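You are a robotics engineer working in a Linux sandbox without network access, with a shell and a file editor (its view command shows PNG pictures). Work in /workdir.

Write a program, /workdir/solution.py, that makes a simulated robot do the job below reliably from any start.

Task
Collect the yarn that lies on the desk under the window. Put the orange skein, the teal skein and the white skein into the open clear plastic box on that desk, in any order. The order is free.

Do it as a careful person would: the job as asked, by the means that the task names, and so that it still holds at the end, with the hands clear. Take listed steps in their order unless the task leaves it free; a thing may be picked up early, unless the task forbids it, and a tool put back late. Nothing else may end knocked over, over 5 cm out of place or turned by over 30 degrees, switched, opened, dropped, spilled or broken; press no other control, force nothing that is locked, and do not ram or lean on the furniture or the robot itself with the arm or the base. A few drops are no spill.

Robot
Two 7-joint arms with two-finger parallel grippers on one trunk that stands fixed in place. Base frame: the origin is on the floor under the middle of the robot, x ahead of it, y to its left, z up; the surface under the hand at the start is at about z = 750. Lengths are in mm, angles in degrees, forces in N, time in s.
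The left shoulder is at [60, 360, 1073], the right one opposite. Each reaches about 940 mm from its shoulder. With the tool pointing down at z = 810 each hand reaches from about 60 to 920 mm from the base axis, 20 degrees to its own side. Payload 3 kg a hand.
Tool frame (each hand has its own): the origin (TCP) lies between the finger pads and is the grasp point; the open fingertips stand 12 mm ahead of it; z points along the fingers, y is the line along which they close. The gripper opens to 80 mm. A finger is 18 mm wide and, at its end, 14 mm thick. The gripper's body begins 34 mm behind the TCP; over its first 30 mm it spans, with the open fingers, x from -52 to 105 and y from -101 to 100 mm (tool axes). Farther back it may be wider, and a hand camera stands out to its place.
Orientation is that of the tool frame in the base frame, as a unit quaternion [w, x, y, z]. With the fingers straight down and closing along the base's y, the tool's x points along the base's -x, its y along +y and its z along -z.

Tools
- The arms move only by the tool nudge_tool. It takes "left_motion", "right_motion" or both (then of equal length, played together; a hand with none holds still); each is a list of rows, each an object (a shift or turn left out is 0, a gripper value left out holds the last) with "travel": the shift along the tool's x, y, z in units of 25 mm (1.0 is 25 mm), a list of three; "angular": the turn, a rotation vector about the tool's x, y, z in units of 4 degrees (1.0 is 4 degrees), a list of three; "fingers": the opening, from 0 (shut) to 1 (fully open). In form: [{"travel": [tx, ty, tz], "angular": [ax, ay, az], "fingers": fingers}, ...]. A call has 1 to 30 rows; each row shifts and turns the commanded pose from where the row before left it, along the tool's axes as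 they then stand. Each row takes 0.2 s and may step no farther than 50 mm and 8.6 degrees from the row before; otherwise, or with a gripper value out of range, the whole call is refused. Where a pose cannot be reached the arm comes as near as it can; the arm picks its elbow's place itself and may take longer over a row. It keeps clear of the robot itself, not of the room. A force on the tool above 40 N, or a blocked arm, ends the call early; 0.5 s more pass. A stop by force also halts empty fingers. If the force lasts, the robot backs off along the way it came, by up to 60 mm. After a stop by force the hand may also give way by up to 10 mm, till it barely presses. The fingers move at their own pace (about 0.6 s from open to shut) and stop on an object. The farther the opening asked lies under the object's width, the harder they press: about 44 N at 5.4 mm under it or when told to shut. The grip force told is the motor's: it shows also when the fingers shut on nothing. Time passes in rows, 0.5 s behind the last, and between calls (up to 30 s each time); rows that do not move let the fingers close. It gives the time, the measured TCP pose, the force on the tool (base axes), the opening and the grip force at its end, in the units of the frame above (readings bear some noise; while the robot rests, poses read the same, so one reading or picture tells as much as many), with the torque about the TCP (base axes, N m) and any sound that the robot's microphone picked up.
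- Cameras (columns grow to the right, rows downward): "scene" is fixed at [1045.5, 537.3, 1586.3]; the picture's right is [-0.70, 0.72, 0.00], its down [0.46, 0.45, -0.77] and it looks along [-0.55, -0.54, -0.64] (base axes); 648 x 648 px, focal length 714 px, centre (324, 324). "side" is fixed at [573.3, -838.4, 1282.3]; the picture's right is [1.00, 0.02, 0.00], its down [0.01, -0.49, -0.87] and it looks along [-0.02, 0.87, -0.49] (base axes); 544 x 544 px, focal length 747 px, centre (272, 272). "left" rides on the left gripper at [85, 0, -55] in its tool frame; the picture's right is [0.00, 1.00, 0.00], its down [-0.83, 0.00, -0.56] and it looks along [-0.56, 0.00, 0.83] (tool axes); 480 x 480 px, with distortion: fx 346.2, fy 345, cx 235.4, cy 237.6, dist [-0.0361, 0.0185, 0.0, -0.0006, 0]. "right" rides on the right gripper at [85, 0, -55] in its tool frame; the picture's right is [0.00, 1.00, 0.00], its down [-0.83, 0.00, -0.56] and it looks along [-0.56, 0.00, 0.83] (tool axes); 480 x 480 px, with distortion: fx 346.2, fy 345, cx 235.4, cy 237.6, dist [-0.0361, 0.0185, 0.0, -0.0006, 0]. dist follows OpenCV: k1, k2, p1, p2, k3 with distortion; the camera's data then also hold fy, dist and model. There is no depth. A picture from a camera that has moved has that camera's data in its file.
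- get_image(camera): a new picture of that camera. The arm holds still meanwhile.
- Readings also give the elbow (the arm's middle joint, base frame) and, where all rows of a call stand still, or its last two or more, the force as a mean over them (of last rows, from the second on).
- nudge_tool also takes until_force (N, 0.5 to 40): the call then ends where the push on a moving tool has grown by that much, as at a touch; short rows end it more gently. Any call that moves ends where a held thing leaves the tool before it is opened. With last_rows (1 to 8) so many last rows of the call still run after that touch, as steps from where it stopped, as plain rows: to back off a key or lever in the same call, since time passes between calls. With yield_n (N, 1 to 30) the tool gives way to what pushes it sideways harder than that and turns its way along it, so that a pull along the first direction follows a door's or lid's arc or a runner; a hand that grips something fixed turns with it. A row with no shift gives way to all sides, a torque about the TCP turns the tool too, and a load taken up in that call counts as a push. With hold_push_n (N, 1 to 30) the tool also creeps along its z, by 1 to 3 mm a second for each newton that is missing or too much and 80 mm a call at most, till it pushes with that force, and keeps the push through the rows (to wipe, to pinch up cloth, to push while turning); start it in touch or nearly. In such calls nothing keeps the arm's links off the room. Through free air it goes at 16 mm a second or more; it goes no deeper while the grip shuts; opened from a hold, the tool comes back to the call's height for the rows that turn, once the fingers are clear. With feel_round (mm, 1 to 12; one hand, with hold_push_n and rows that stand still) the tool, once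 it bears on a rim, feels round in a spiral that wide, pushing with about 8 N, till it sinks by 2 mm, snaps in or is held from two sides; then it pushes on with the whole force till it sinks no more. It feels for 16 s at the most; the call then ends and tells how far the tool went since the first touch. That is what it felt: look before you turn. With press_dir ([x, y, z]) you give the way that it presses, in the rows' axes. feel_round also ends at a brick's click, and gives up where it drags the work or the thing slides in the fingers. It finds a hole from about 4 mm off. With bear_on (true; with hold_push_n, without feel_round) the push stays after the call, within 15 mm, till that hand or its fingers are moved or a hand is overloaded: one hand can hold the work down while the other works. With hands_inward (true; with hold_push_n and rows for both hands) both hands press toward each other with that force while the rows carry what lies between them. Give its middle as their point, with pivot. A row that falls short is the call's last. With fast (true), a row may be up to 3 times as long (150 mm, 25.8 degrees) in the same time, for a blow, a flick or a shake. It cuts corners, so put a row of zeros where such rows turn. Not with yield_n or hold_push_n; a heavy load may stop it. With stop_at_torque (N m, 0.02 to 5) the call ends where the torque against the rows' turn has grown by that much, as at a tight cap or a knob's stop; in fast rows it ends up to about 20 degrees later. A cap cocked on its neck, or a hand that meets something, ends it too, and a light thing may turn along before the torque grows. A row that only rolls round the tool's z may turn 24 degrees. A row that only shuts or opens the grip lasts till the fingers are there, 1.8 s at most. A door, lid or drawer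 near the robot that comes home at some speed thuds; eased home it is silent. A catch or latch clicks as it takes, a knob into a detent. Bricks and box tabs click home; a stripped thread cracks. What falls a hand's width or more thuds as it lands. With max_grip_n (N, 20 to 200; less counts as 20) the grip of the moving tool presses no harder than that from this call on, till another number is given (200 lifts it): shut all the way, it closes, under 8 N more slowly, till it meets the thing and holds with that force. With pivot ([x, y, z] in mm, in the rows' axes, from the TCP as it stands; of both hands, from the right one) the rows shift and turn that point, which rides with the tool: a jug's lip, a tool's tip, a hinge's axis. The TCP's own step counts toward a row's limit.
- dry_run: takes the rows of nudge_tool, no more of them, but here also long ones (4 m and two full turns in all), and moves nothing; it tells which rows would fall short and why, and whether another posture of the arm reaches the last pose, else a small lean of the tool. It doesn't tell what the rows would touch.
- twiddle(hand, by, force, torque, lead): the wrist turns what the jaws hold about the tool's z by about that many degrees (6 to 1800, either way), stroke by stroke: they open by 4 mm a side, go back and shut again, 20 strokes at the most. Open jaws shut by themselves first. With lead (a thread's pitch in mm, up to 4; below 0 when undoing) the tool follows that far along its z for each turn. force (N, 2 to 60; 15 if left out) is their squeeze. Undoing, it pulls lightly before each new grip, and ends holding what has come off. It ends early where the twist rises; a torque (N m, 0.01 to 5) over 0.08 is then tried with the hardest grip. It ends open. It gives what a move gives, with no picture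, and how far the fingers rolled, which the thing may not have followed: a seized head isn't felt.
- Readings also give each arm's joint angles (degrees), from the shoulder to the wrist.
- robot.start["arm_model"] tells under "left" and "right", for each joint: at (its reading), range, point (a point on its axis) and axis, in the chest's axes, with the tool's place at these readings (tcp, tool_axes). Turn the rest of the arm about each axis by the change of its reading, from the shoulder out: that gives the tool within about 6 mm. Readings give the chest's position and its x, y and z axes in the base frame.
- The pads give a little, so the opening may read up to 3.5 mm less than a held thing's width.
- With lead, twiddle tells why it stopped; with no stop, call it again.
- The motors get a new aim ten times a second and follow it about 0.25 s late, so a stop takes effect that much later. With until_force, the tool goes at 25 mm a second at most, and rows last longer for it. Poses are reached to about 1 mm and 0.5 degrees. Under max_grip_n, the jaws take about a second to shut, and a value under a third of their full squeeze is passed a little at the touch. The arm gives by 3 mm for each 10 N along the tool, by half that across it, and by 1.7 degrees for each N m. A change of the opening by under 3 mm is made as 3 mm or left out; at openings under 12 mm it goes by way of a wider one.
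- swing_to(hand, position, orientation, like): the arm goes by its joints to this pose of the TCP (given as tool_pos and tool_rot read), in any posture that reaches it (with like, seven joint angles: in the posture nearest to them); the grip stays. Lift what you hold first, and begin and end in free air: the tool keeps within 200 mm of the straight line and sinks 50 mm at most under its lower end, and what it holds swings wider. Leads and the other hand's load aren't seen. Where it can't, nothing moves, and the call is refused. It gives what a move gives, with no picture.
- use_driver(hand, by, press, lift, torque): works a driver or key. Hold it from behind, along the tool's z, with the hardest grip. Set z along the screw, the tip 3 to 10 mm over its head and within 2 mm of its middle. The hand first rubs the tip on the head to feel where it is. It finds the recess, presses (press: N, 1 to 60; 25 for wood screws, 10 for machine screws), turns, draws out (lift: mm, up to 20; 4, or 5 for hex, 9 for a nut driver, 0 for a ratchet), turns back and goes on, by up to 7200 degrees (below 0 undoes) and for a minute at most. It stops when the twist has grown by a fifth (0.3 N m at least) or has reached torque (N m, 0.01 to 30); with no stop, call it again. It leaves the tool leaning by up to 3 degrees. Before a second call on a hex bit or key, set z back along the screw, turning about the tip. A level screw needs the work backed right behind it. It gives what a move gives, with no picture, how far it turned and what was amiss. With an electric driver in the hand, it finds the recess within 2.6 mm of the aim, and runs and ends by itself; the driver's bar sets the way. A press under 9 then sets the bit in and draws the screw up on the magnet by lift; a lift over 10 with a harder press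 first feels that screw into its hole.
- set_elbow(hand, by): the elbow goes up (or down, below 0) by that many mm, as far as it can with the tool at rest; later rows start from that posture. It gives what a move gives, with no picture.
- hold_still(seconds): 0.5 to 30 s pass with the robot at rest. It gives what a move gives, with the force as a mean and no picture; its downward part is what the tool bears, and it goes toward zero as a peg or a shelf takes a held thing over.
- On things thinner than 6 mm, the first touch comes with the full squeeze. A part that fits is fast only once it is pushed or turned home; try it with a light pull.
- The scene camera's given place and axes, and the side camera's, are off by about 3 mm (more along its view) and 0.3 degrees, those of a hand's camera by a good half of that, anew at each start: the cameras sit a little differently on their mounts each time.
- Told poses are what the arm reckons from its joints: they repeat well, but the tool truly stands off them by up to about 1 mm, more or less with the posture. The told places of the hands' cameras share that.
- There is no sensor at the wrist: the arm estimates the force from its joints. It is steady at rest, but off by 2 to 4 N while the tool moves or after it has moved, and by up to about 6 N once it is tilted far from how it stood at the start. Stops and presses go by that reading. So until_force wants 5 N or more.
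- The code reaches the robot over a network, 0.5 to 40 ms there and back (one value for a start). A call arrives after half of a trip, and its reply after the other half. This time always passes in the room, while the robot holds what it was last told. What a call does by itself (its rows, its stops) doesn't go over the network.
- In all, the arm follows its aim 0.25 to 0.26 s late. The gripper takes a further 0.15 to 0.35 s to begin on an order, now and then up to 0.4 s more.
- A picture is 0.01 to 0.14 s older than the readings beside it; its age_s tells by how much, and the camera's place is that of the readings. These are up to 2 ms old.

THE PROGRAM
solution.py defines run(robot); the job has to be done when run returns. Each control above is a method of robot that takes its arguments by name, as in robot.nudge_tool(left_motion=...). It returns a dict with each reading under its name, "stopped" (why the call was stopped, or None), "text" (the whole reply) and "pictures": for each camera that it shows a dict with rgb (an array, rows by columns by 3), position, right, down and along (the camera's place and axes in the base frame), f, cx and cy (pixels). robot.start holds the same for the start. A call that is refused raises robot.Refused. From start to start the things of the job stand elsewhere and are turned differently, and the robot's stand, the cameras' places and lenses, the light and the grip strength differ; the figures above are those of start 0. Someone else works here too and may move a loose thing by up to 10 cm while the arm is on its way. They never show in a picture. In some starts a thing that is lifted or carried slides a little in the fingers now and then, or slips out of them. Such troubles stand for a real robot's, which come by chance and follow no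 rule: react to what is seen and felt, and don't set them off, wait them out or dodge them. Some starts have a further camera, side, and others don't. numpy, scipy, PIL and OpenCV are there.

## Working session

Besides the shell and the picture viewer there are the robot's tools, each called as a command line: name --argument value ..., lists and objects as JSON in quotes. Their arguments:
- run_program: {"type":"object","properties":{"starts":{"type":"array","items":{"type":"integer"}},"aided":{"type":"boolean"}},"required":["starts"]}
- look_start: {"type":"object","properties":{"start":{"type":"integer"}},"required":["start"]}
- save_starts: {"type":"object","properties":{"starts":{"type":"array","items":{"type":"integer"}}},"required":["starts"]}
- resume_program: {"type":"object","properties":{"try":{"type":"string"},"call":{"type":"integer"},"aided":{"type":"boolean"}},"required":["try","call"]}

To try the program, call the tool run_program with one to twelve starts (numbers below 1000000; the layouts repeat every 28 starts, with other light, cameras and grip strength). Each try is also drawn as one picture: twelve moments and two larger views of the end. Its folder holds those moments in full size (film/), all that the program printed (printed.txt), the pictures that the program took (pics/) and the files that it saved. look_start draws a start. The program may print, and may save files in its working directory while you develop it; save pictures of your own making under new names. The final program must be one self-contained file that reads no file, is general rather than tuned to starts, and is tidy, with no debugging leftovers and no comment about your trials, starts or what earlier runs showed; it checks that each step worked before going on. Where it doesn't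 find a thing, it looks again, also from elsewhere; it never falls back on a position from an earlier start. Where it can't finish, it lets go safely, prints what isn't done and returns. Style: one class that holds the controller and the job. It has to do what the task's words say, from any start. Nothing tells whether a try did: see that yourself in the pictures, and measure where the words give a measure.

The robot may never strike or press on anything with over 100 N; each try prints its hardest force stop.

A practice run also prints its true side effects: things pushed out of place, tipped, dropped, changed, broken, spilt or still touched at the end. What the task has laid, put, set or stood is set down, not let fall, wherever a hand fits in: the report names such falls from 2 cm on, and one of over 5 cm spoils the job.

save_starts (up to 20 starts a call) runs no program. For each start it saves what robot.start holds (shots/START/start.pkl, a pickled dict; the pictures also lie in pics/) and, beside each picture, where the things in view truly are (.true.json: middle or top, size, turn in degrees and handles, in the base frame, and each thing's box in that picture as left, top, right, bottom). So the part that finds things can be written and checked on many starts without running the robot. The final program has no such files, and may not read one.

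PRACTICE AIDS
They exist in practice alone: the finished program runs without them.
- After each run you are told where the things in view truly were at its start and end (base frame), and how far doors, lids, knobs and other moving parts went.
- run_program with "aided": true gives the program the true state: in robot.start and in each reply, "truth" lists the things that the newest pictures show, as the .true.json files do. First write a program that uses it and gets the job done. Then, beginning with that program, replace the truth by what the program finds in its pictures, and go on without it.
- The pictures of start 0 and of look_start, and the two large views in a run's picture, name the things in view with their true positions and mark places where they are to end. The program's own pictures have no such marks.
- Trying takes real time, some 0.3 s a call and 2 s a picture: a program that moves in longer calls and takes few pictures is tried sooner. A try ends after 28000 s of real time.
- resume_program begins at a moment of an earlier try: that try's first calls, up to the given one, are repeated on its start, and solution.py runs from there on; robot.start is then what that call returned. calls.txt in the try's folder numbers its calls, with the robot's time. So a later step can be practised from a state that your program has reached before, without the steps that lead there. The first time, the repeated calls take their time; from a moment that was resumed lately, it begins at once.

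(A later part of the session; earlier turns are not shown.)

run_program --starts '[2,5,10,14,17,18]' --aided true

```text
start 2: the program ran to its end; ended at 80 s after 42 calls; force stops 0; side effects: none; picture: runs/009_start2/film.png
truly, at the start (base frame, mm): yarn skein middle [746.0, -327.0, 787.0], turned 178.0 degrees; yarn box middle [670.0, 240.0, 830.0], turned 0.0 degrees; yarn skein middle [642.0, -11.0, 787.0], turned 178.0 degrees; yarn skein middle [639.0, -151.0, 787.0], turned -19.0 degrees; webcam shutter middle [913.0, 28.0, 1173.0], slid to 0.0 (shut 0.0, open 22.0); sale computer middle [964.0, 16.0, 967.0], turned -103.0 degrees
truly, at the end (base frame, mm): yarn skein middle [649.0, -40.0, 862.0], turned -180.0 degrees; yarn box middle [670.0, 240.0, 830.0], turned 0.0 degrees; yarn skein middle [642.0, -11.0, 787.0], turned 178.0 degrees; yarn skein middle [685.0, 240.0, 791.0], turned 0.0 degrees; webcam shutter middle [913.0, 28.0, 1173.0], slid to 0.0 (shut 0.0, open 22.0)
truly, parts that move: webcam shutter slides from 0 (shut) to 22 (open) mm: 0 at the start, 0 to 0 on the way, 0 at the end; sale computer power button slides from 0 (shut) to 2 (open) mm: -0 at the start, -0 to -0 on the way, -0 at the end; calculator plus key slides from 0 (shut) to 2 (open) mm: -0 at the start, -0 to -0 on the way, -0 at the end; calculator times key slides from 0 (shut) to 2 (open) mm: -0 at the start, -0 to -0 on the way, -0 at the end; calculator slash key slides from 0 (shut) to 2 (open) mm: -0 at the start, -0 to -0 on the way, -0 at the end; calculator nine key slides from 0 (shut) to 2 (open) mm: -0 at the start, -0 to -0 on the way, -0 at the end; calculator eight key slides from 0 (shut) to 2 (open) mm: -0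 at the start, -0 to -0 on the way, -0 at the end; calculator seven key slides from 0 (shut) to 2 (open) mm: -0 at the start, -0 to -0 on the way, -0 at the end
[520.0, 330.0, 1198.0] w 79.7 0.0 [('skein', [746, -327, 787], 178, 0), ('box', [670, 240, 830], 0, 0), ('skein', [642, -11, 787], 178, 0), ('skein', [685, 240, 791], 0, 0)] 
## above 46.2 [746.0, -327.0, 995.0] w 79.9 0.0 [('skein', [746, -327, 787], 178, 0), ('box', [670, 240, 830], 0, 0), ('skein', [642, -11, 787], 178, 0), ('skein', [685, 240, 791], 0, 0)] 
## above2 46.9 [746.0, -327.0, 995.0] w 79.9 0.0 [('skein', [746, -327, 787], 178, 0), ('box', [670, 240, 830], 0, 0), ('skein', [642, -11, 787], 178, 0), ('skein', [685, 240, 791], 0, 0)] 
## low 52.4 [746.0, -327.0, 870.0] w 79.9 0.0 [('skein', [746, -327, 787], 178, 0), ('box', [670, 240, 830], 0, 0), ('skein', [642, -11, 787], 178, 0), ('skein', [685, 240, 791], 0, 0)] 
## down 56.8 [746.0, -328.0, 798.0] w 79.9 0.0 [('skein', [746, -327, 787], 178, 0), ('box', [670, 240, 830], 0, 0), ('skein', [642, -11, 787], 178, 0), ('skein', [685, 240, 791], 0, 0)] 
## grip 59.2 [746.0, -328.0, 799.0] w 42.3 21.9 [('skein', [746, -327, 788], 178, 0), ('box', [670, 240, 830], 0, 0), ('skein', [642, -11, 787], 178, 0), ('skein', [685, 240, 791], 0, 0)] 
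## lift 61.7 [746.0, -326.0, 993.0] w 42.3 21.9 [('skein', [747, -326, 982], 178, 0), ('box', [670, 240, 830], 0, 0), ('skein', [642, -11, 787], 178, 0), ('skein', [685, 240, 791], 0, 0)] 
## carry 64.8 [649.0, -41.0, 995.0] w 42.3 22.2 [('skein', [650, -41, 984], -180, 0), ('box', [670, 240, 830], 0, 0), ('skein', [642, -11, 787], 178, 0), ('skein', [685, 240, 791], 0, 0)] 
## lower 72.7 [649.0, -40.0, 873.0] w 42.3 22.3 [('skein', [649, -40, 862], -180, 0), ('box', [670, 240, 830], 0, 0), ('skein', [642, -11, 787], 178, 0), ('skein', [685, 240, 791], 0, 0)] stopped in row 4 (right hand): the force on the tool changed by as muc
## open 73.8 [649.0, -40.0, 873.0] w 79.9 0.1 [('skein', [649, -40, 862], -180, 0), ('box', [670, 240, 830], 0, 0), ('skein', [642, -11, 787], 178, 0), ('skein', [685, 240, 791], 0, 0)] 
## up 75.1 [648.0, -40.0, 994.0] w 79.9 0.1 [('skein', [649, -40, 862], -180, 0), ('box', [670, 240, 830], 0, 0), ('skein', [642, -11, 787], 178, 0), ('skein', [685, 240, 791], 0, 0)] 
## ov 77.8 [480.0, -291.0, 1220.0] w 79.9 0.0 [('skein', [649, -40, 862], -180, 0), ('box', [670, 240, 830], 0, 0), ('skein', [642, -11, 787], 178, 0), ('skein', [685, 240, 791], 0, 0)] 
## ov 79.7 [480.0, 120.0, 1220.0] w 79.7 0.1 [('skein', [649, -40, 862], -180, 0), ('box', [670, 240, 830], 0, 0), ('skein', [642, -11, 787], 178, 0), ('skein', [685, 240, 791], 0, 0)]

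start 5: the program ran to its end; ended at 168 s after 86 calls; force stops 0; side effects: none; picture: runs/009_start5/film.png
truly, at the start (base frame, mm): yarn skein middle [700.0, -300.0, 787.0], turned 0.0 degrees; yarn box middle [670.0, 240.0, 830.0], turned 0.0 degrees; yarn skein middle [680.0, -20.0, 787.0], turned 0.0 degrees; yarn skein middle [662.0, -166.0, 787.0], turned -33.0 degrees; webcam shutter middle [913.0, 28.0, 1173.0], slid to 0.0 (shut 0.0, open 22.0)
truly, at the end (base frame, mm): yarn skein middle [700.0, -300.0, 787.0], turned 0.0 degrees; yarn box middle [670.0, 240.0, 830.0], turned 0.0 degrees; yarn skein middle [688.0, 239.0, 791.0], turned 0.0 degrees; yarn skein middle [684.0, 240.0, 866.0], turned 0.0 degrees; webcam shutter middle [913.0, 28.0, 1173.0], slid to 0.0 (shut 0.0, open 22.0)
truly, parts that move: webcam shutter slides from 0 (shut) to 22 (open) mm: 0 at the start, 0 to 0 on the way, 0 at the end; sale computer power button slides from 0 (shut) to 2 (open) mm: -0 at the start, -0 to -0 on the way, -0 at the end; calculator plus key slides from 0 (shut) to 2 (open) mm: -0 at the start, -0 to -0 on the way, -0 at the end; calculator minus key slides from 0 (shut) to 2 (open) mm: -0 at the start, -0 to -0 on the way, -0 at the end; calculator times key slides from 0 (shut) to 2 (open) mm: -0 at the start, -0 to -0 on the way, -0 at the end; calculator slash key slides from 0 (shut) to 2 (open) mm: -0 at the start, -0 to -0 on the way, -0 at the end; calculator equals key slides from 0 (shut) to 2 (open) mm: -0 at the start, -0 to -0 on the way, -0 at the end; calculator three key slides from 0 (shut) to 2 (open) mm: -0 at the start, -0 to -0 on the way, -0 at the end
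'skein', [650, -40, 787], 0, 0)] 
## ov 131.9 [480.0, -290.0, 1220.0] w 80.0 0.1 [('skein', [700, -300, 787], 0, 0), ('box', [670, 240, 830], 0, 0), ('skein', [687, 240, 791], 0, 0), ('skein', [650, -40, 787], 0, 0)] 
## ov 133.8 [480.0, 120.0, 1220.0] w 79.7 0.0 [('skein', [700, -300, 787], 0, 0), ('box', [670, 240, 830], 0, 0), ('skein', [687, 240, 791], 0, 0), ('skein', [650, -40, 787], 0, 0)] 
## above 136.4 [649.0, -41.0, 995.0] w 79.7 0.0 [('skein', [700, -300, 787], 0, 0), ('box', [670, 240, 830], 0, 0), ('skein', [687, 240, 791], 0, 0), ('skein', [650, -40, 787], 0, 0)] 
## above2 137.1 [650.0, -40.0, 994.0] w 79.7 0.0 [('skein', [700, -300, 787], 0, 0), ('box', [670, 240, 830], 0, 0), ('skein', [687, 240, 791], 0, 0), ('skein', [650, -40, 787], 0, 0)] 
## low 142.6 [650.0, -39.0, 870.0] w 79.7 0.0 [('skein', [700, -300, 787], 0, 0), ('box', [670, 240, 830], 0, 0), ('skein', [687, 240, 791], 0, 0), ('skein', [650, -40, 787], 0, 0)] 
## down 146.9 [650.0, -40.0, 798.0] w 79.7 0.0 [('skein', [700, -300, 787], 0, 0), ('box', [670, 240, 830], 0, 0), ('skein', [687, 240, 791], 0, 0), ('skein', [650, -40, 787], 0, 0)] 
## grip 148.8 [650.0, -41.0, 799.0] w 44.0 23.6 [('skein', [700, -300, 787], 0, 0), ('box', [670, 240, 830], 0, 0), ('skein', [687, 240, 791], 0, 0), ('skein', [650, -41, 787], 0, 0)] 
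## lift 151.6 [650.0, -40.0, 994.0] w 41.9 25.0 [('skein', [700, -300, 787], 0, 0), ('box', [670, 240, 830], 0, 0), ('skein', [687, 240, 791], 0, 0), ('skein', [650, -41, 983], 0, 0)] 
## carry 154.5 [685.0, 240.0, 995.0] w 41.9 25.4 [('skein', [700, -300, 787], 0, 0), ('box', [670, 240, 830], 0, 0), ('skein', [687, 240, 791], 0, 0), ('skein', [685, 240, 984], 0, 0)] 
## lower 162.7 [684.0, 241.0, 872.0] w 41.5 27.8 [('skein', [700, -300, 787], 0, 0), ('box', [670, 240, 830], 0, 0), ('skein', [688, 239, 790], 0, 0), ('skein', [684, 241, 864], 0, 0)] stopped in row 2 (left hand): the force on the tool changed by as much
## open 164.0 [684.0, 241.0, 873.0] w 80.0 0.0 [('skein', [700, -300, 787], 0, 0), ('box', [670, 240, 830], 0, 0), ('skein', [688, 239, 791], 0, 0), ('skein', [684, 240, 866], 0, 0)] 
## up 165.3 [685.0, 241.0, 995.0] w 80.0 0.0 [('skein', [700, -300, 787], 0, 0), ('box', [670, 240, 830], 0, 0), ('skein', [688, 239, 791], 0, 0), ('skein', [684, 240, 866], 0, 0)] 
## ov 167.8 [480.0, 119.0, 1220.0] w 80.0 0.1 [('skein', [700, -300, 787], 0, 0), ('box', [670, 240, 830], 0, 0), ('skein', [688, 239, 791], 0, 0), ('skein', [684, 240, 866], 0, 0)]

start 10: the program ran to its end; ended at 77 s after 40 calls; force stops 0; side effects: none; picture: runs/009_start10/film.png
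truly, at the start (base frame, mm): yarn skein middle [717.0, -216.0, 787.0], turned -174.0 degrees; yarn box middle [640.0, 313.0, 830.0], turned 12.0 degrees; yarn skein middle [695.0, 38.0, 787.0], turned -1.0 degrees; yarn skein middle [629.0, -85.0, 787.0], turned 158.0 degrees; webcam shutter middle [913.0, 78.0, 1173.0], slid to 0.0 (shut 0.0, open 22.0)
truly, at the end (base frame, mm): yarn skein middle [717.0, -216.0, 787.0], turned -174.0 degrees; yarn box middle [640.0, 313.0, 830.0], turned 12.0 degrees; yarn skein middle [656.0, 316.0, 791.0], turned 12.0 degrees; yarn skein middle [657.0, 316.0, 866.0], turned -168.0 degrees; webcam shutter middle [913.0, 78.0, 1173.0], slid to 0.0 (shut 0.0, open 22.0)
truly, parts that move: webcam shutter slides from 0 (shut) to 22 (open) mm: 0 at the start, 0 to 0 on the way, 0 at the end; sale computer power button slides from 0 (shut) to 2 (open) mm: -0 at the start, -0 to -0 on the way, -0 at the end; calculator plus key slides from 0 (shut) to 2 (open) mm: -0 at the start, -0 to -0 on the way, -0 at the end; calculator minus key slides from 0 (shut) to 2 (open) mm: -0 at the start, -0 to -0 on the way, -0 at the end; calculator times key slides from 0 (shut) to 2 (open) mm: -0 at the start, -0 to -0 on the way, -0 at the end; calculator slash key slides from 0 (shut) to 2 (open) mm: -0 at the start, -0 to -0 on the way, -0 at the end; calculator equals key slides from 0 (shut) to 2 (open) mm: -0 at the start, -0 to -0 on the way, -0 at the end; calculator three key slides from 0 (shut) to 2 (open) mm: -0 at the start, -0 to -0 on the way, -0 at the end
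skein', [717, -216, 787], -174, 0), ('box', [640, 313, 830], 12, 0), ('skein', [655, 316, 791], 12, 0), ('skein', [629, -85, 787], 158, 0)] 
## ov 42.4 [480.0, 120.0, 1220.0] w 79.8 0.1 [('skein', [717, -216, 787], -174, 0), ('box', [640, 313, 830], 12, 0), ('skein', [655, 316, 791], 12, 0), ('skein', [629, -85, 787], 158, 0)] 
## above 44.9 [629.0, -87.0, 996.0] w 79.8 0.0 [('skein', [717, -216, 787], -174, 0), ('box', [640, 313, 830], 12, 0), ('skein', [655, 316, 791], 12, 0), ('skein', [629, -85, 787], 158, 0)] 
## above2 45.6 [629.0, -85.0, 996.0] w 79.8 0.1 [('skein', [717, -216, 787], -174, 0), ('box', [640, 313, 830], 12, 0), ('skein', [655, 316, 791], 12, 0), ('skein', [629, -85, 787], 158, 0)] 
## low 51.2 [629.0, -85.0, 870.0] w 79.8 0.1 [('skein', [717, -216, 787], -174, 0), ('box', [640, 313, 830], 12, 0), ('skein', [655, 316, 791], 12, 0), ('skein', [629, -85, 787], 158, 0)] 
## down 55.3 [629.0, -85.0, 798.0] w 79.8 0.0 [('skein', [717, -216, 787], -174, 0), ('box', [640, 313, 830], 12, 0), ('skein', [655, 316, 791], 12, 0), ('skein', [629, -85, 787], 158, 0)] 
## grip 57.6 [629.0, -85.0, 798.0] w 42.3 19.3 [('skein', [717, -216, 787], -174, 0), ('box', [640, 313, 830], 12, 0), ('skein', [655, 316, 791], 12, 0), ('skein', [629, -85, 787], 158, 0)] 
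## lift 60.2 [629.0, -85.0, 995.0] w 41.2 23.1 [('skein', [717, -216, 787], -174, 0), ('box', [640, 313, 830], 12, 0), ('skein', [655, 316, 791], 12, 0), ('skein', [630, -85, 984], 158, 0)] 
## carry 64.1 [657.0, 317.0, 993.0] w 41.2 22.7 [('skein', [717, -216, 787], -174, 0), ('box', [640, 313, 830], 12, 0), ('skein', [655, 316, 791], 12, 0), ('skein', [657, 317, 982], -168, 1)] 
## lower 71.7 [657.0, 316.0, 874.0] w 41.2 23.1 [('skein', [717, -216, 787], -174, 0), ('box', [640, 313, 830], 12, 0), ('skein', [656, 316, 791], 12, 0), ('skein', [658, 316, 866], -168, 0)] stopped in row 2 (left hand): the force on the tool changed by as much
## open 72.9 [657.0, 316.0, 875.0] w 80.1 0.1 [('skein', [717, -216, 787], -174, 0), ('box', [640, 313, 830], 12, 0), ('skein', [656, 316, 791], 12, 0), ('skein', [657, 316, 866], -168, 0)] 
## up 74.2 [657.0, 316.0, 995.0] w 80.1 0.1 [('skein', [717, -216, 787], -174, 0), ('box', [640, 313, 830], 12, 0), ('skein', [656, 316, 791], 12, 0), ('skein', [657, 316, 866], -168, 0)] 
## ov 76.7 [480.0, 122.0, 1221.0] w 80.1 0.0 [('skein', [717, -216, 787], -174, 0), ('box', [640, 313, 830], 12, 0), ('skein', [656, 316, 791], 12, 0), ('skein', [657, 316, 866], -168, 0)]

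start 14: the program ran to its end; ended at 160 s after 91 calls; force stops 0; side effects: none; picture: runs/009_start14/film.png
truly, at the start (base frame, mm): yarn skein middle [634.0, -316.0, 787.0], turned 165.0 degrees; yarn box middle [646.0, 233.0, 830.0], turned -170.0 degrees; yarn skein middle [670.0, -41.0, 787.0], turned -169.0 degrees; yarn skein middle [635.0, -177.0, 787.0], turned 4.0 degrees; webcam shutter middle [913.0, 28.0, 1173.0], slid to 0.0 (shut 0.0, open 22.0)
truly, at the end (base frame, mm): yarn skein middle [634.0, -316.0, 787.0], turned 165.0 degrees; yarn box middle [646.0, 233.0, 830.0], turned -170.0 degrees; yarn skein middle [662.0, 237.0, 791.0], turned -170.0 degrees; yarn skein middle [663.0, 236.0, 866.0], turned 10.0 degrees; webcam shutter middle [913.0, 28.0, 1173.0], slid to 0.0 (shut 0.0, open 22.0)
truly, parts that move: webcam shutter slides from 0 (shut) to 22 (open) mm: 0 at the start, 0 to 0 on the way, 0 at the end; sale computer power button slides from 0 (shut) to 2 (open) mm: -0 at the start, -0 to -0 on the way, -0 at the end; calculator plus key slides from 0 (shut) to 2 (open) mm: -0 at the start, -0 to -0 on the way, -0 at the end; calculator minus key slides from 0 (shut) to 2 (open) mm: -0 at the start, -0 to -0 on the way, -0 at the end; calculator times key slides from 0 (shut) to 2 (open) mm: -0 at the start, -0 to -0 on the way, -0 at the end; calculator slash key slides from 0 (shut) to 2 (open) mm: -0 at the start, -0 to -0 on the way, -0 at the end; calculator equals key slides from 0 (shut) to 2 (open) mm: -0 at the start, -0 to -0 on the way, -0 at the end; calculator three key slides from 0 (shut) to 2 (open) mm: -0 at the start, -0 to -0 on the way, -0 at the end
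 165, 0), ('box', [646, 233, 830], -170, 0), ('skein', [662, 237, 791], -170, 0), ('skein', [651, -39, 787], 0, 0)] 
## ov 127.9 [480.0, 120.0, 1219.0] w 79.8 0.0 [('skein', [634, -316, 787], 165, 0), ('box', [646, 233, 830], -170, 0), ('skein', [662, 237, 791], -170, 0), ('skein', [651, -39, 787], 0, 0)] 
## above 130.4 [651.0, -39.0, 996.0] w 79.8 0.0 [('skein', [634, -316, 787], 165, 0), ('box', [646, 233, 830], -170, 0), ('skein', [662, 237, 791], -170, 0), ('skein', [651, -39, 787], 0, 0)] 
## above2 131.2 [651.0, -39.0, 995.0] w 79.8 0.1 [('skein', [634, -316, 787], 165, 0), ('box', [646, 233, 830], -170, 0), ('skein', [662, 237, 791], -170, 0), ('skein', [651, -39, 787], 0, 0)] 
## low 136.7 [651.0, -39.0, 869.0] w 79.8 0.0 [('skein', [634, -316, 787], 165, 0), ('box', [646, 233, 830], -170, 0), ('skein', [662, 237, 791], -170, 0), ('skein', [651, -39, 787], 0, 0)] 
## down 140.9 [651.0, -39.0, 799.0] w 79.8 0.0 [('skein', [634, -316, 787], 165, 0), ('box', [646, 233, 830], -170, 0), ('skein', [662, 237, 791], -170, 0), ('skein', [651, -39, 787], 0, 0)] 
## grip 143.1 [652.0, -38.0, 800.0] w 42.4 27.3 [('skein', [634, -316, 787], 165, 0), ('box', [646, 233, 830], -170, 0), ('skein', [662, 237, 791], -170, 0), ('skein', [652, -38, 788], 0, 0)] 
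## lift 146.2 [652.0, -39.0, 995.0] w 41.7 24.3 [('skein', [634, -316, 787], 165, 0), ('box', [646, 233, 830], -170, 0), ('skein', [662, 237, 791], -170, 0), ('skein', [652, -39, 961], 0, 1)] 
## carry 149.1 [662.0, 236.0, 993.0] w 41.7 24.3 [('skein', [634, -316, 787], 165, 0), ('box', [646, 233, 830], -170, 0), ('skein', [662, 237, 791], -170, 0), ('skein', [663, 236, 959], 10, 0)] 
## lower 154.8 [662.0, 235.0, 900.0] w 41.7 24.0 [('skein', [634, -316, 787], 165, 0), ('box', [646, 233, 830], -170, 0), ('skein', [662, 237, 791], -170, 0), ('skein', [663, 236, 866], 10, 0)] stopped in row 26 (left hand): the force on the tool changed by as muc
## open 156.1 [662.0, 235.0, 900.0] w 79.7 0.0 [('skein', [634, -316, 787], 165, 0), ('box', [646, 233, 830], -170, 0), ('skein', [662, 237, 791], -170, 0), ('skein', [663, 236, 866], 10, 0)] 
## up 157.2 [663.0, 235.0, 995.0] w 79.7 0.1 [('skein', [634, -316, 787], 165, 0), ('box', [646, 233, 830], -170, 0), ('skein', [662, 237, 791], -170, 0), ('skein', [663, 236, 866], 10, 0)] 
## ov 159.6 [478.0, 120.0, 1219.0] w 79.7 0.0 [('skein', [634, -316, 787], 165, 0), ('box', [646, 233, 830], -170, 0), ('skein', [662, 237, 791], -170, 0), ('skein', [663, 236, 866], 10, 0)]

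start 17: the program ran to its end; ended at 133 s after 66 calls; force stops 0; side effects: none; picture: runs/009_start17/film.png
truly, at the start (base frame, mm): yarn skein middle [700.0, -250.0, 787.0], turned 0.0 degrees; yarn box middle [670.0, 290.0, 830.0], turned 0.0 degrees; yarn skein middle [634.0, 33.0, 787.0], turned -154.0 degrees; yarn skein middle [677.0, -116.0, 787.0], turned -18.0 degrees; webcam shutter middle [913.0, 77.0, 1173.0], slid to 0.0 (shut 0.0, open 22.0); sale computer middle [964.0, 66.0, 967.0], turned -103.0 degrees
truly, at the end (base frame, mm): yarn skein middle [700.0, -250.0, 787.0], turned 0.0 degrees; yarn box middle [670.0, 290.0, 830.0], turned 0.0 degrees; yarn skein middle [687.0, 291.0, 791.0], turned 180.0 degrees; yarn skein middle [688.0, 291.0, 866.0], turned 0.0 degrees; webcam shutter middle [913.0, 77.0, 1173.0], slid to 0.0 (shut 0.0, open 22.0)
truly, parts that move: webcam shutter slides from 0 (shut) to 22 (open) mm: 0 at the start, 0 to 0 on the way, 0 at the end; sale computer power button slides from 0 (shut) to 2 (open) mm: -0 at the start, -0 to -0 on the way, -0 at the end; calculator plus key slides from 0 (shut) to 2 (open) mm: -0 at the start, -0 to -0 on the way, -0 at the end; calculator minus key slides from 0 (shut) to 2 (open) mm: -0 at the start, -0 to -0 on the way, -0 at the end; calculator times key slides from 0 (shut) to 2 (open) mm: -0 at the start, -0 to -0 on the way, -0 at the end; calculator equals key slides from 0 (shut) to 2 (open) mm: -0 at the start, -0 to -0 on the way, -0 at the end; calculator slash key slides from 0 (shut) to 2 (open) mm: -0 at the start, -0 to -0 on the way, -0 at the end; calculator three key slides from 0 (shut) to 2 (open) mm: -0 at the start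, -0 to -0 on the way, -0 at the end
], 0, 0)] 
## ov 94.0 [480.0, -289.0, 1222.0] w 79.8 0.0 [('skein', [700, -250, 787], 0, 0), ('box', [670, 290, 830], 0, 0), ('skein', [686, 290, 791], 180, 0), ('skein', [651, -39, 787], 0, 0)] 
## ov 96.7 [479.0, 120.0, 1221.0] w 80.1 0.0 [('skein', [700, -250, 787], 0, 0), ('box', [670, 290, 830], 0, 0), ('skein', [686, 290, 791], 180, 0), ('skein', [651, -39, 787], 0, 0)] 
## above 99.5 [650.0, -39.0, 994.0] w 80.1 0.1 [('skein', [700, -250, 787], 0, 0), ('box', [670, 290, 830], 0, 0), ('skein', [686, 290, 791], 180, 0), ('skein', [651, -39, 787], 0, 0)] 
## above2 100.2 [652.0, -39.0, 995.0] w 80.1 0.0 [('skein', [700, -250, 787], 0, 0), ('box', [670, 290, 830], 0, 0), ('skein', [686, 290, 791], 180, 0), ('skein', [651, -39, 787], 0, 0)] 
## low 105.8 [650.0, -39.0, 870.0] w 80.1 0.1 [('skein', [700, -250, 787], 0, 0), ('box', [670, 290, 830], 0, 0), ('skein', [686, 290, 791], 180, 0), ('skein', [651, -39, 787], 0, 0)] 
## down 110.2 [650.0, -39.0, 798.0] w 80.1 0.1 [('skein', [700, -250, 787], 0, 0), ('box', [670, 290, 830], 0, 0), ('skein', [686, 290, 791], 180, 0), ('skein', [651, -39, 787], 0, 0)] 
## grip 112.6 [650.0, -39.0, 799.0] w 42.1 23.2 [('skein', [700, -250, 787], 0, 0), ('box', [670, 290, 830], 0, 0), ('skein', [686, 290, 791], 180, 0), ('skein', [652, -38, 788], 0, 0)] 
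## lift 115.1 [652.0, -40.0, 994.0] w 42.1 22.8 [('skein', [700, -250, 787], 0, 0), ('box', [670, 290, 830], 0, 0), ('skein', [686, 290, 791], 180, 0), ('skein', [653, -40, 983], 0, 0)] 
## carry 118.5 [687.0, 291.0, 994.0] w 42.1 22.9 [('skein', [700, -250, 787], 0, 0), ('box', [670, 290, 830], 0, 0), ('skein', [686, 290, 791], 180, 0), ('skein', [688, 291, 983], 0, 0)] 
## lower 126.4 [687.0, 290.0, 874.0] w 42.1 23.1 [('skein', [700, -250, 787], 0, 0), ('box', [670, 290, 830], 0, 0), ('skein', [686, 291, 790], 180, 0), ('skein', [688, 291, 864], 0, 0)] stopped in row 2 (left hand): the force on the tool changed by as much
## open 129.0 [687.0, 290.0, 875.0] w 80.1 0.1 [('skein', [700, -250, 787], 0, 0), ('box', [670, 290, 830], 0, 0), ('skein', [687, 291, 791], 180, 0), ('skein', [688, 291, 866], 0, 0)] 
## up 130.3 [687.0, 290.0, 994.0] w 80.1 0.1 [('skein', [700, -250, 787], 0, 0), ('box', [670, 290, 830], 0, 0), ('skein', [687, 291, 791], 180, 0), ('skein', [688, 291, 866], 0, 0)] 
## ov 133.2 [481.0, 120.0, 1221.0] w 80.1 0.0 [('skein', [700, -250, 787], 0, 0), ('box', [670, 290, 830], 0, 0), ('skein', [687, 291, 791], 180, 0), ('skein', [688, 291, 866], 0, 0)]

start 18: the program ran to its end; ended at 77 s after 40 calls; force stops 0; side effects: none; picture: runs/009_start18/film.png
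truly, at the start (base frame, mm): yarn skein middle [669.0, -287.0, 787.0], turned 5.0 degrees; yarn box middle [670.0, 240.0, 830.0], turned 0.0 degrees; yarn skein middle [680.0, -20.0, 787.0], turned 0.0 degrees; yarn skein middle [630.0, -148.0, 787.0], turned 159.0 degrees; memo pad middle [763.0, -527.0, 818.0], turned -95.0 degrees
truly, at the end (base frame, mm): yarn skein middle [669.0, -287.0, 787.0], turned 5.0 degrees; yarn box middle [670.0, 240.0, 830.0], turned 0.0 degrees; yarn skein middle [686.0, 240.0, 791.0], turned 0.0 degrees; yarn skein middle [686.0, 240.0, 866.0], turned 180.0 degrees
truly, parts that move: sale computer power button slides from 0 (shut) to 2 (open) mm: -0 at the start, -0 to -0 on the way, -0 at the end; calculator plus key slides from 0 (shut) to 2 (open) mm: -0 at the start, -0 to -0 on the way, -0 at the end; calculator minus key slides from 0 (shut) to 2 (open) mm: -0 at the start, -0 to -0 on the way, -0 at the end; calculator times key slides from 0 (shut) to 2 (open) mm: -0 at the start, -0 to -0 on the way, -0 at the end; calculator equals key slides from 0 (shut) to 2 (open) mm: -0 at the start, -0 to -0 on the way, -0 at the end; calculator slash key slides from 0 (shut) to 2 (open) mm: -0 at the start, -0 to -0 on the way, -0 at the end; calculator three key slides from 0 (shut) to 2 (open) mm: -0 at the start, -0 to -0 on the way, -0 at the end; calculator six key slides from 0 (shut) to 2 (open) mm: -0 at the start, -0 to -0 on the way, -0 at the end
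9, 0)] 
## up 38.5 [686.0, 240.0, 994.0] w 79.6 0.1 [('skein', [669, -287, 787], 5, 0), ('box', [670, 240, 830], 0, 0), ('skein', [685, 240, 791], 0, 0), ('skein', [630, -148, 787], 159, 0)] 
## ov 41.0 [480.0, 121.0, 1221.0] w 79.6 0.1 [('skein', [669, -287, 787], 5, 0), ('box', [670, 240, 830], 0, 0), ('skein', [685, 240, 791], 0, 0), ('skein', [630, -148, 787], 159, 0)] 
## above 44.5 [629.0, -149.0, 996.0] w 79.6 0.1 [('skein', [669, -287, 787], 5, 0), ('box', [670, 240, 830], 0, 0), ('skein', [685, 240, 791], 0, 0), ('skein', [630, -148, 787], 159, 0)] 
## above2 46.0 [630.0, -148.0, 995.0] w 79.6 0.0 [('skein', [669, -287, 787], 5, 0), ('box', [670, 240, 830], 0, 0), ('skein', [685, 240, 791], 0, 0), ('skein', [630, -148, 787], 159, 0)] 
## low 51.5 [629.0, -148.0, 870.0] w 79.6 0.1 [('skein', [669, -287, 787], 5, 0), ('box', [670, 240, 830], 0, 0), ('skein', [685, 240, 791], 0, 0), ('skein', [630, -148, 787], 159, 0)] 
## down 55.7 [629.0, -149.0, 798.0] w 79.6 0.1 [('skein', [669, -287, 787], 5, 0), ('box', [670, 240, 830], 0, 0), ('skein', [685, 240, 791], 0, 0), ('skein', [630, -148, 787], 159, 0)] 
## grip 58.5 [629.0, -148.0, 798.0] w 43.6 18.1 [('skein', [669, -287, 787], 5, 0), ('box', [670, 240, 830], 0, 0), ('skein', [685, 240, 791], 0, 0), ('skein', [630, -148, 788], 159, 0)] 
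## lift 61.0 [629.0, -149.0, 994.0] w 43.5 17.9 [('skein', [669, -287, 787], 5, 0), ('box', [670, 240, 830], 0, 0), ('skein', [685, 240, 791], 0, 0), ('skein', [630, -149, 984], 159, 0)] 
## carry 64.8 [685.0, 240.0, 994.0] w 43.5 17.7 [('skein', [669, -287, 787], 5, 0), ('box', [670, 240, 830], 0, 0), ('skein', [685, 240, 791], 0, 0), ('skein', [686, 240, 984], -180, 0)] 
## lower 72.3 [685.0, 240.0, 876.0] w 43.5 17.2 [('skein', [669, -287, 787], 5, 0), ('box', [670, 240, 830], 0, 0), ('skein', [686, 240, 791], 0, 0), ('skein', [686, 240, 866], 180, 0)] stopped in row 2 (left hand): the force on the tool changed by as much
## open 73.4 [685.0, 240.0, 876.0] w 80.0 0.1 [('skein', [669, -287, 787], 5, 0), ('box', [670, 240, 830], 0, 0), ('skein', [686, 240, 791], 0, 0), ('skein', [686, 240, 866], 180, 0)] 
## up 74.8 [685.0, 240.0, 995.0] w 80.0 0.2 [('skein', [669, -287, 787], 5, 0), ('box', [670, 240, 830], 0, 0), ('skein', [686, 240, 791], 0, 0), ('skein', [686, 240, 866], 180, 0)] 
## ov 77.3 [480.0, 120.0, 1221.0] w 80.0 0.0 [('skein', [669, -287, 787], 5, 0), ('box', [670, 240, 830], 0, 0), ('skein', [686, 240, 791], 0, 0), ('skein', [686, 240, 866], 180, 0)]
```

```bash
cd /workdir; cat > ana0.py <<'E'
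import re,glob,ast,sys,numpy as np
for f in sorted(glob.glob('runs/009*/printed.txt')):
    print(f); prev=None
    for l in open(f):
        if not l.startswith('##'): continue
        m=re.match(r'## (\S+) (\S+) (\[.*?\]) w (\S+) (\S+) (\[.*\]) ?(.*)',l)
        tag,t,p,w,F,th,st=m.groups(); p=np.array(eval(p)); th=eval(th)
        held=[a for a in th if a[0]=='skein' and np.linalg.norm(np.array(a[1])-p)<60]
        note=''
        if tag in('lift','carry') : note='held '+str([(np.array(a[1])-p).tolist() for a in held])+str([a[3] for a in held]) if not held or abs(held[0][1][2]-p[2]+11)>4 else ''
        if prev and len(prev)==len(th):
            for a,b in zip(prev,th):
                if np.linalg.norm(np.array(a[1])-b[1])>4 and not any(b is h for h in held): note+=f' MOVED {a}->{b}'
        if note or (st and tag!='lower') or tag in('moved','blocked'): print('  ',tag,t,p,w,F,note,st)
        prev=th
E
python3 ana0.py
```

```text
runs/009_start10/printed.txt
runs/009_start14/printed.txt
   lift 19.9 [671. -41. 914.] 15.7 0.0 held [][] stopped in row 6 (left hand): the held thing left the tool; the comman
   lift 21.5 [670. -41. 995.] 0.0 21.6 held [][] 
   lift 44.1 [669. -44. 994.] 5.6 0.1 held [][] stopped in row 10 (left hand): the held thing left the tool; the comma
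   lift 44.9 [670. -44. 994.] 0.0 16.0 held [][] 
   lift 108.2 [ 636. -177.  994.] 41.7 24.9 held [[0.0, -1.0, -34.0]][1] 
   carry 110.0 [650. -40. 995.] 41.6 25.2 held [[0.0, 0.0, -33.0]][0] 
   lift 146.2 [652. -39. 995.] 41.7 24.3 held [[0.0, 0.0, -34.0]][1] 
   carry 149.1 [662. 236. 993.] 41.7 24.3 held [[1.0, 0.0, -34.0]][0] 
runs/009_start17/printed.txt
   low 49.9 [ 678. -116.  870.] 80.1 0.1  MOVED ('skein', [677, -116, 787], -18, 0)->('skein', [752, -92, 787], -17, 0) 
   moved 51.3 [ 677. -116.  994.] 80.1 0.1  
runs/009_start18/printed.txt
runs/009_start2/printed.txt
runs/009_start5/printed.txt
   low 11.4 [680. -20. 870.] 80.0 0.1  MOVED ('skein', [680, -20, 787], 0, 0)->('skein', [753, -37, 787], 0, 0) 
   moved 12.8 [680. -20. 995.] 80.0 0.1  
   lift 114.3 [ 662. -165.  995.] 41.5 25.9 held [[-1.0, 0.0, -34.0]][0] 
   carry 116.1 [650. -40. 994.] 41.2 25.4 held [[-1.0, 0.0, -34.0]][0] 
```

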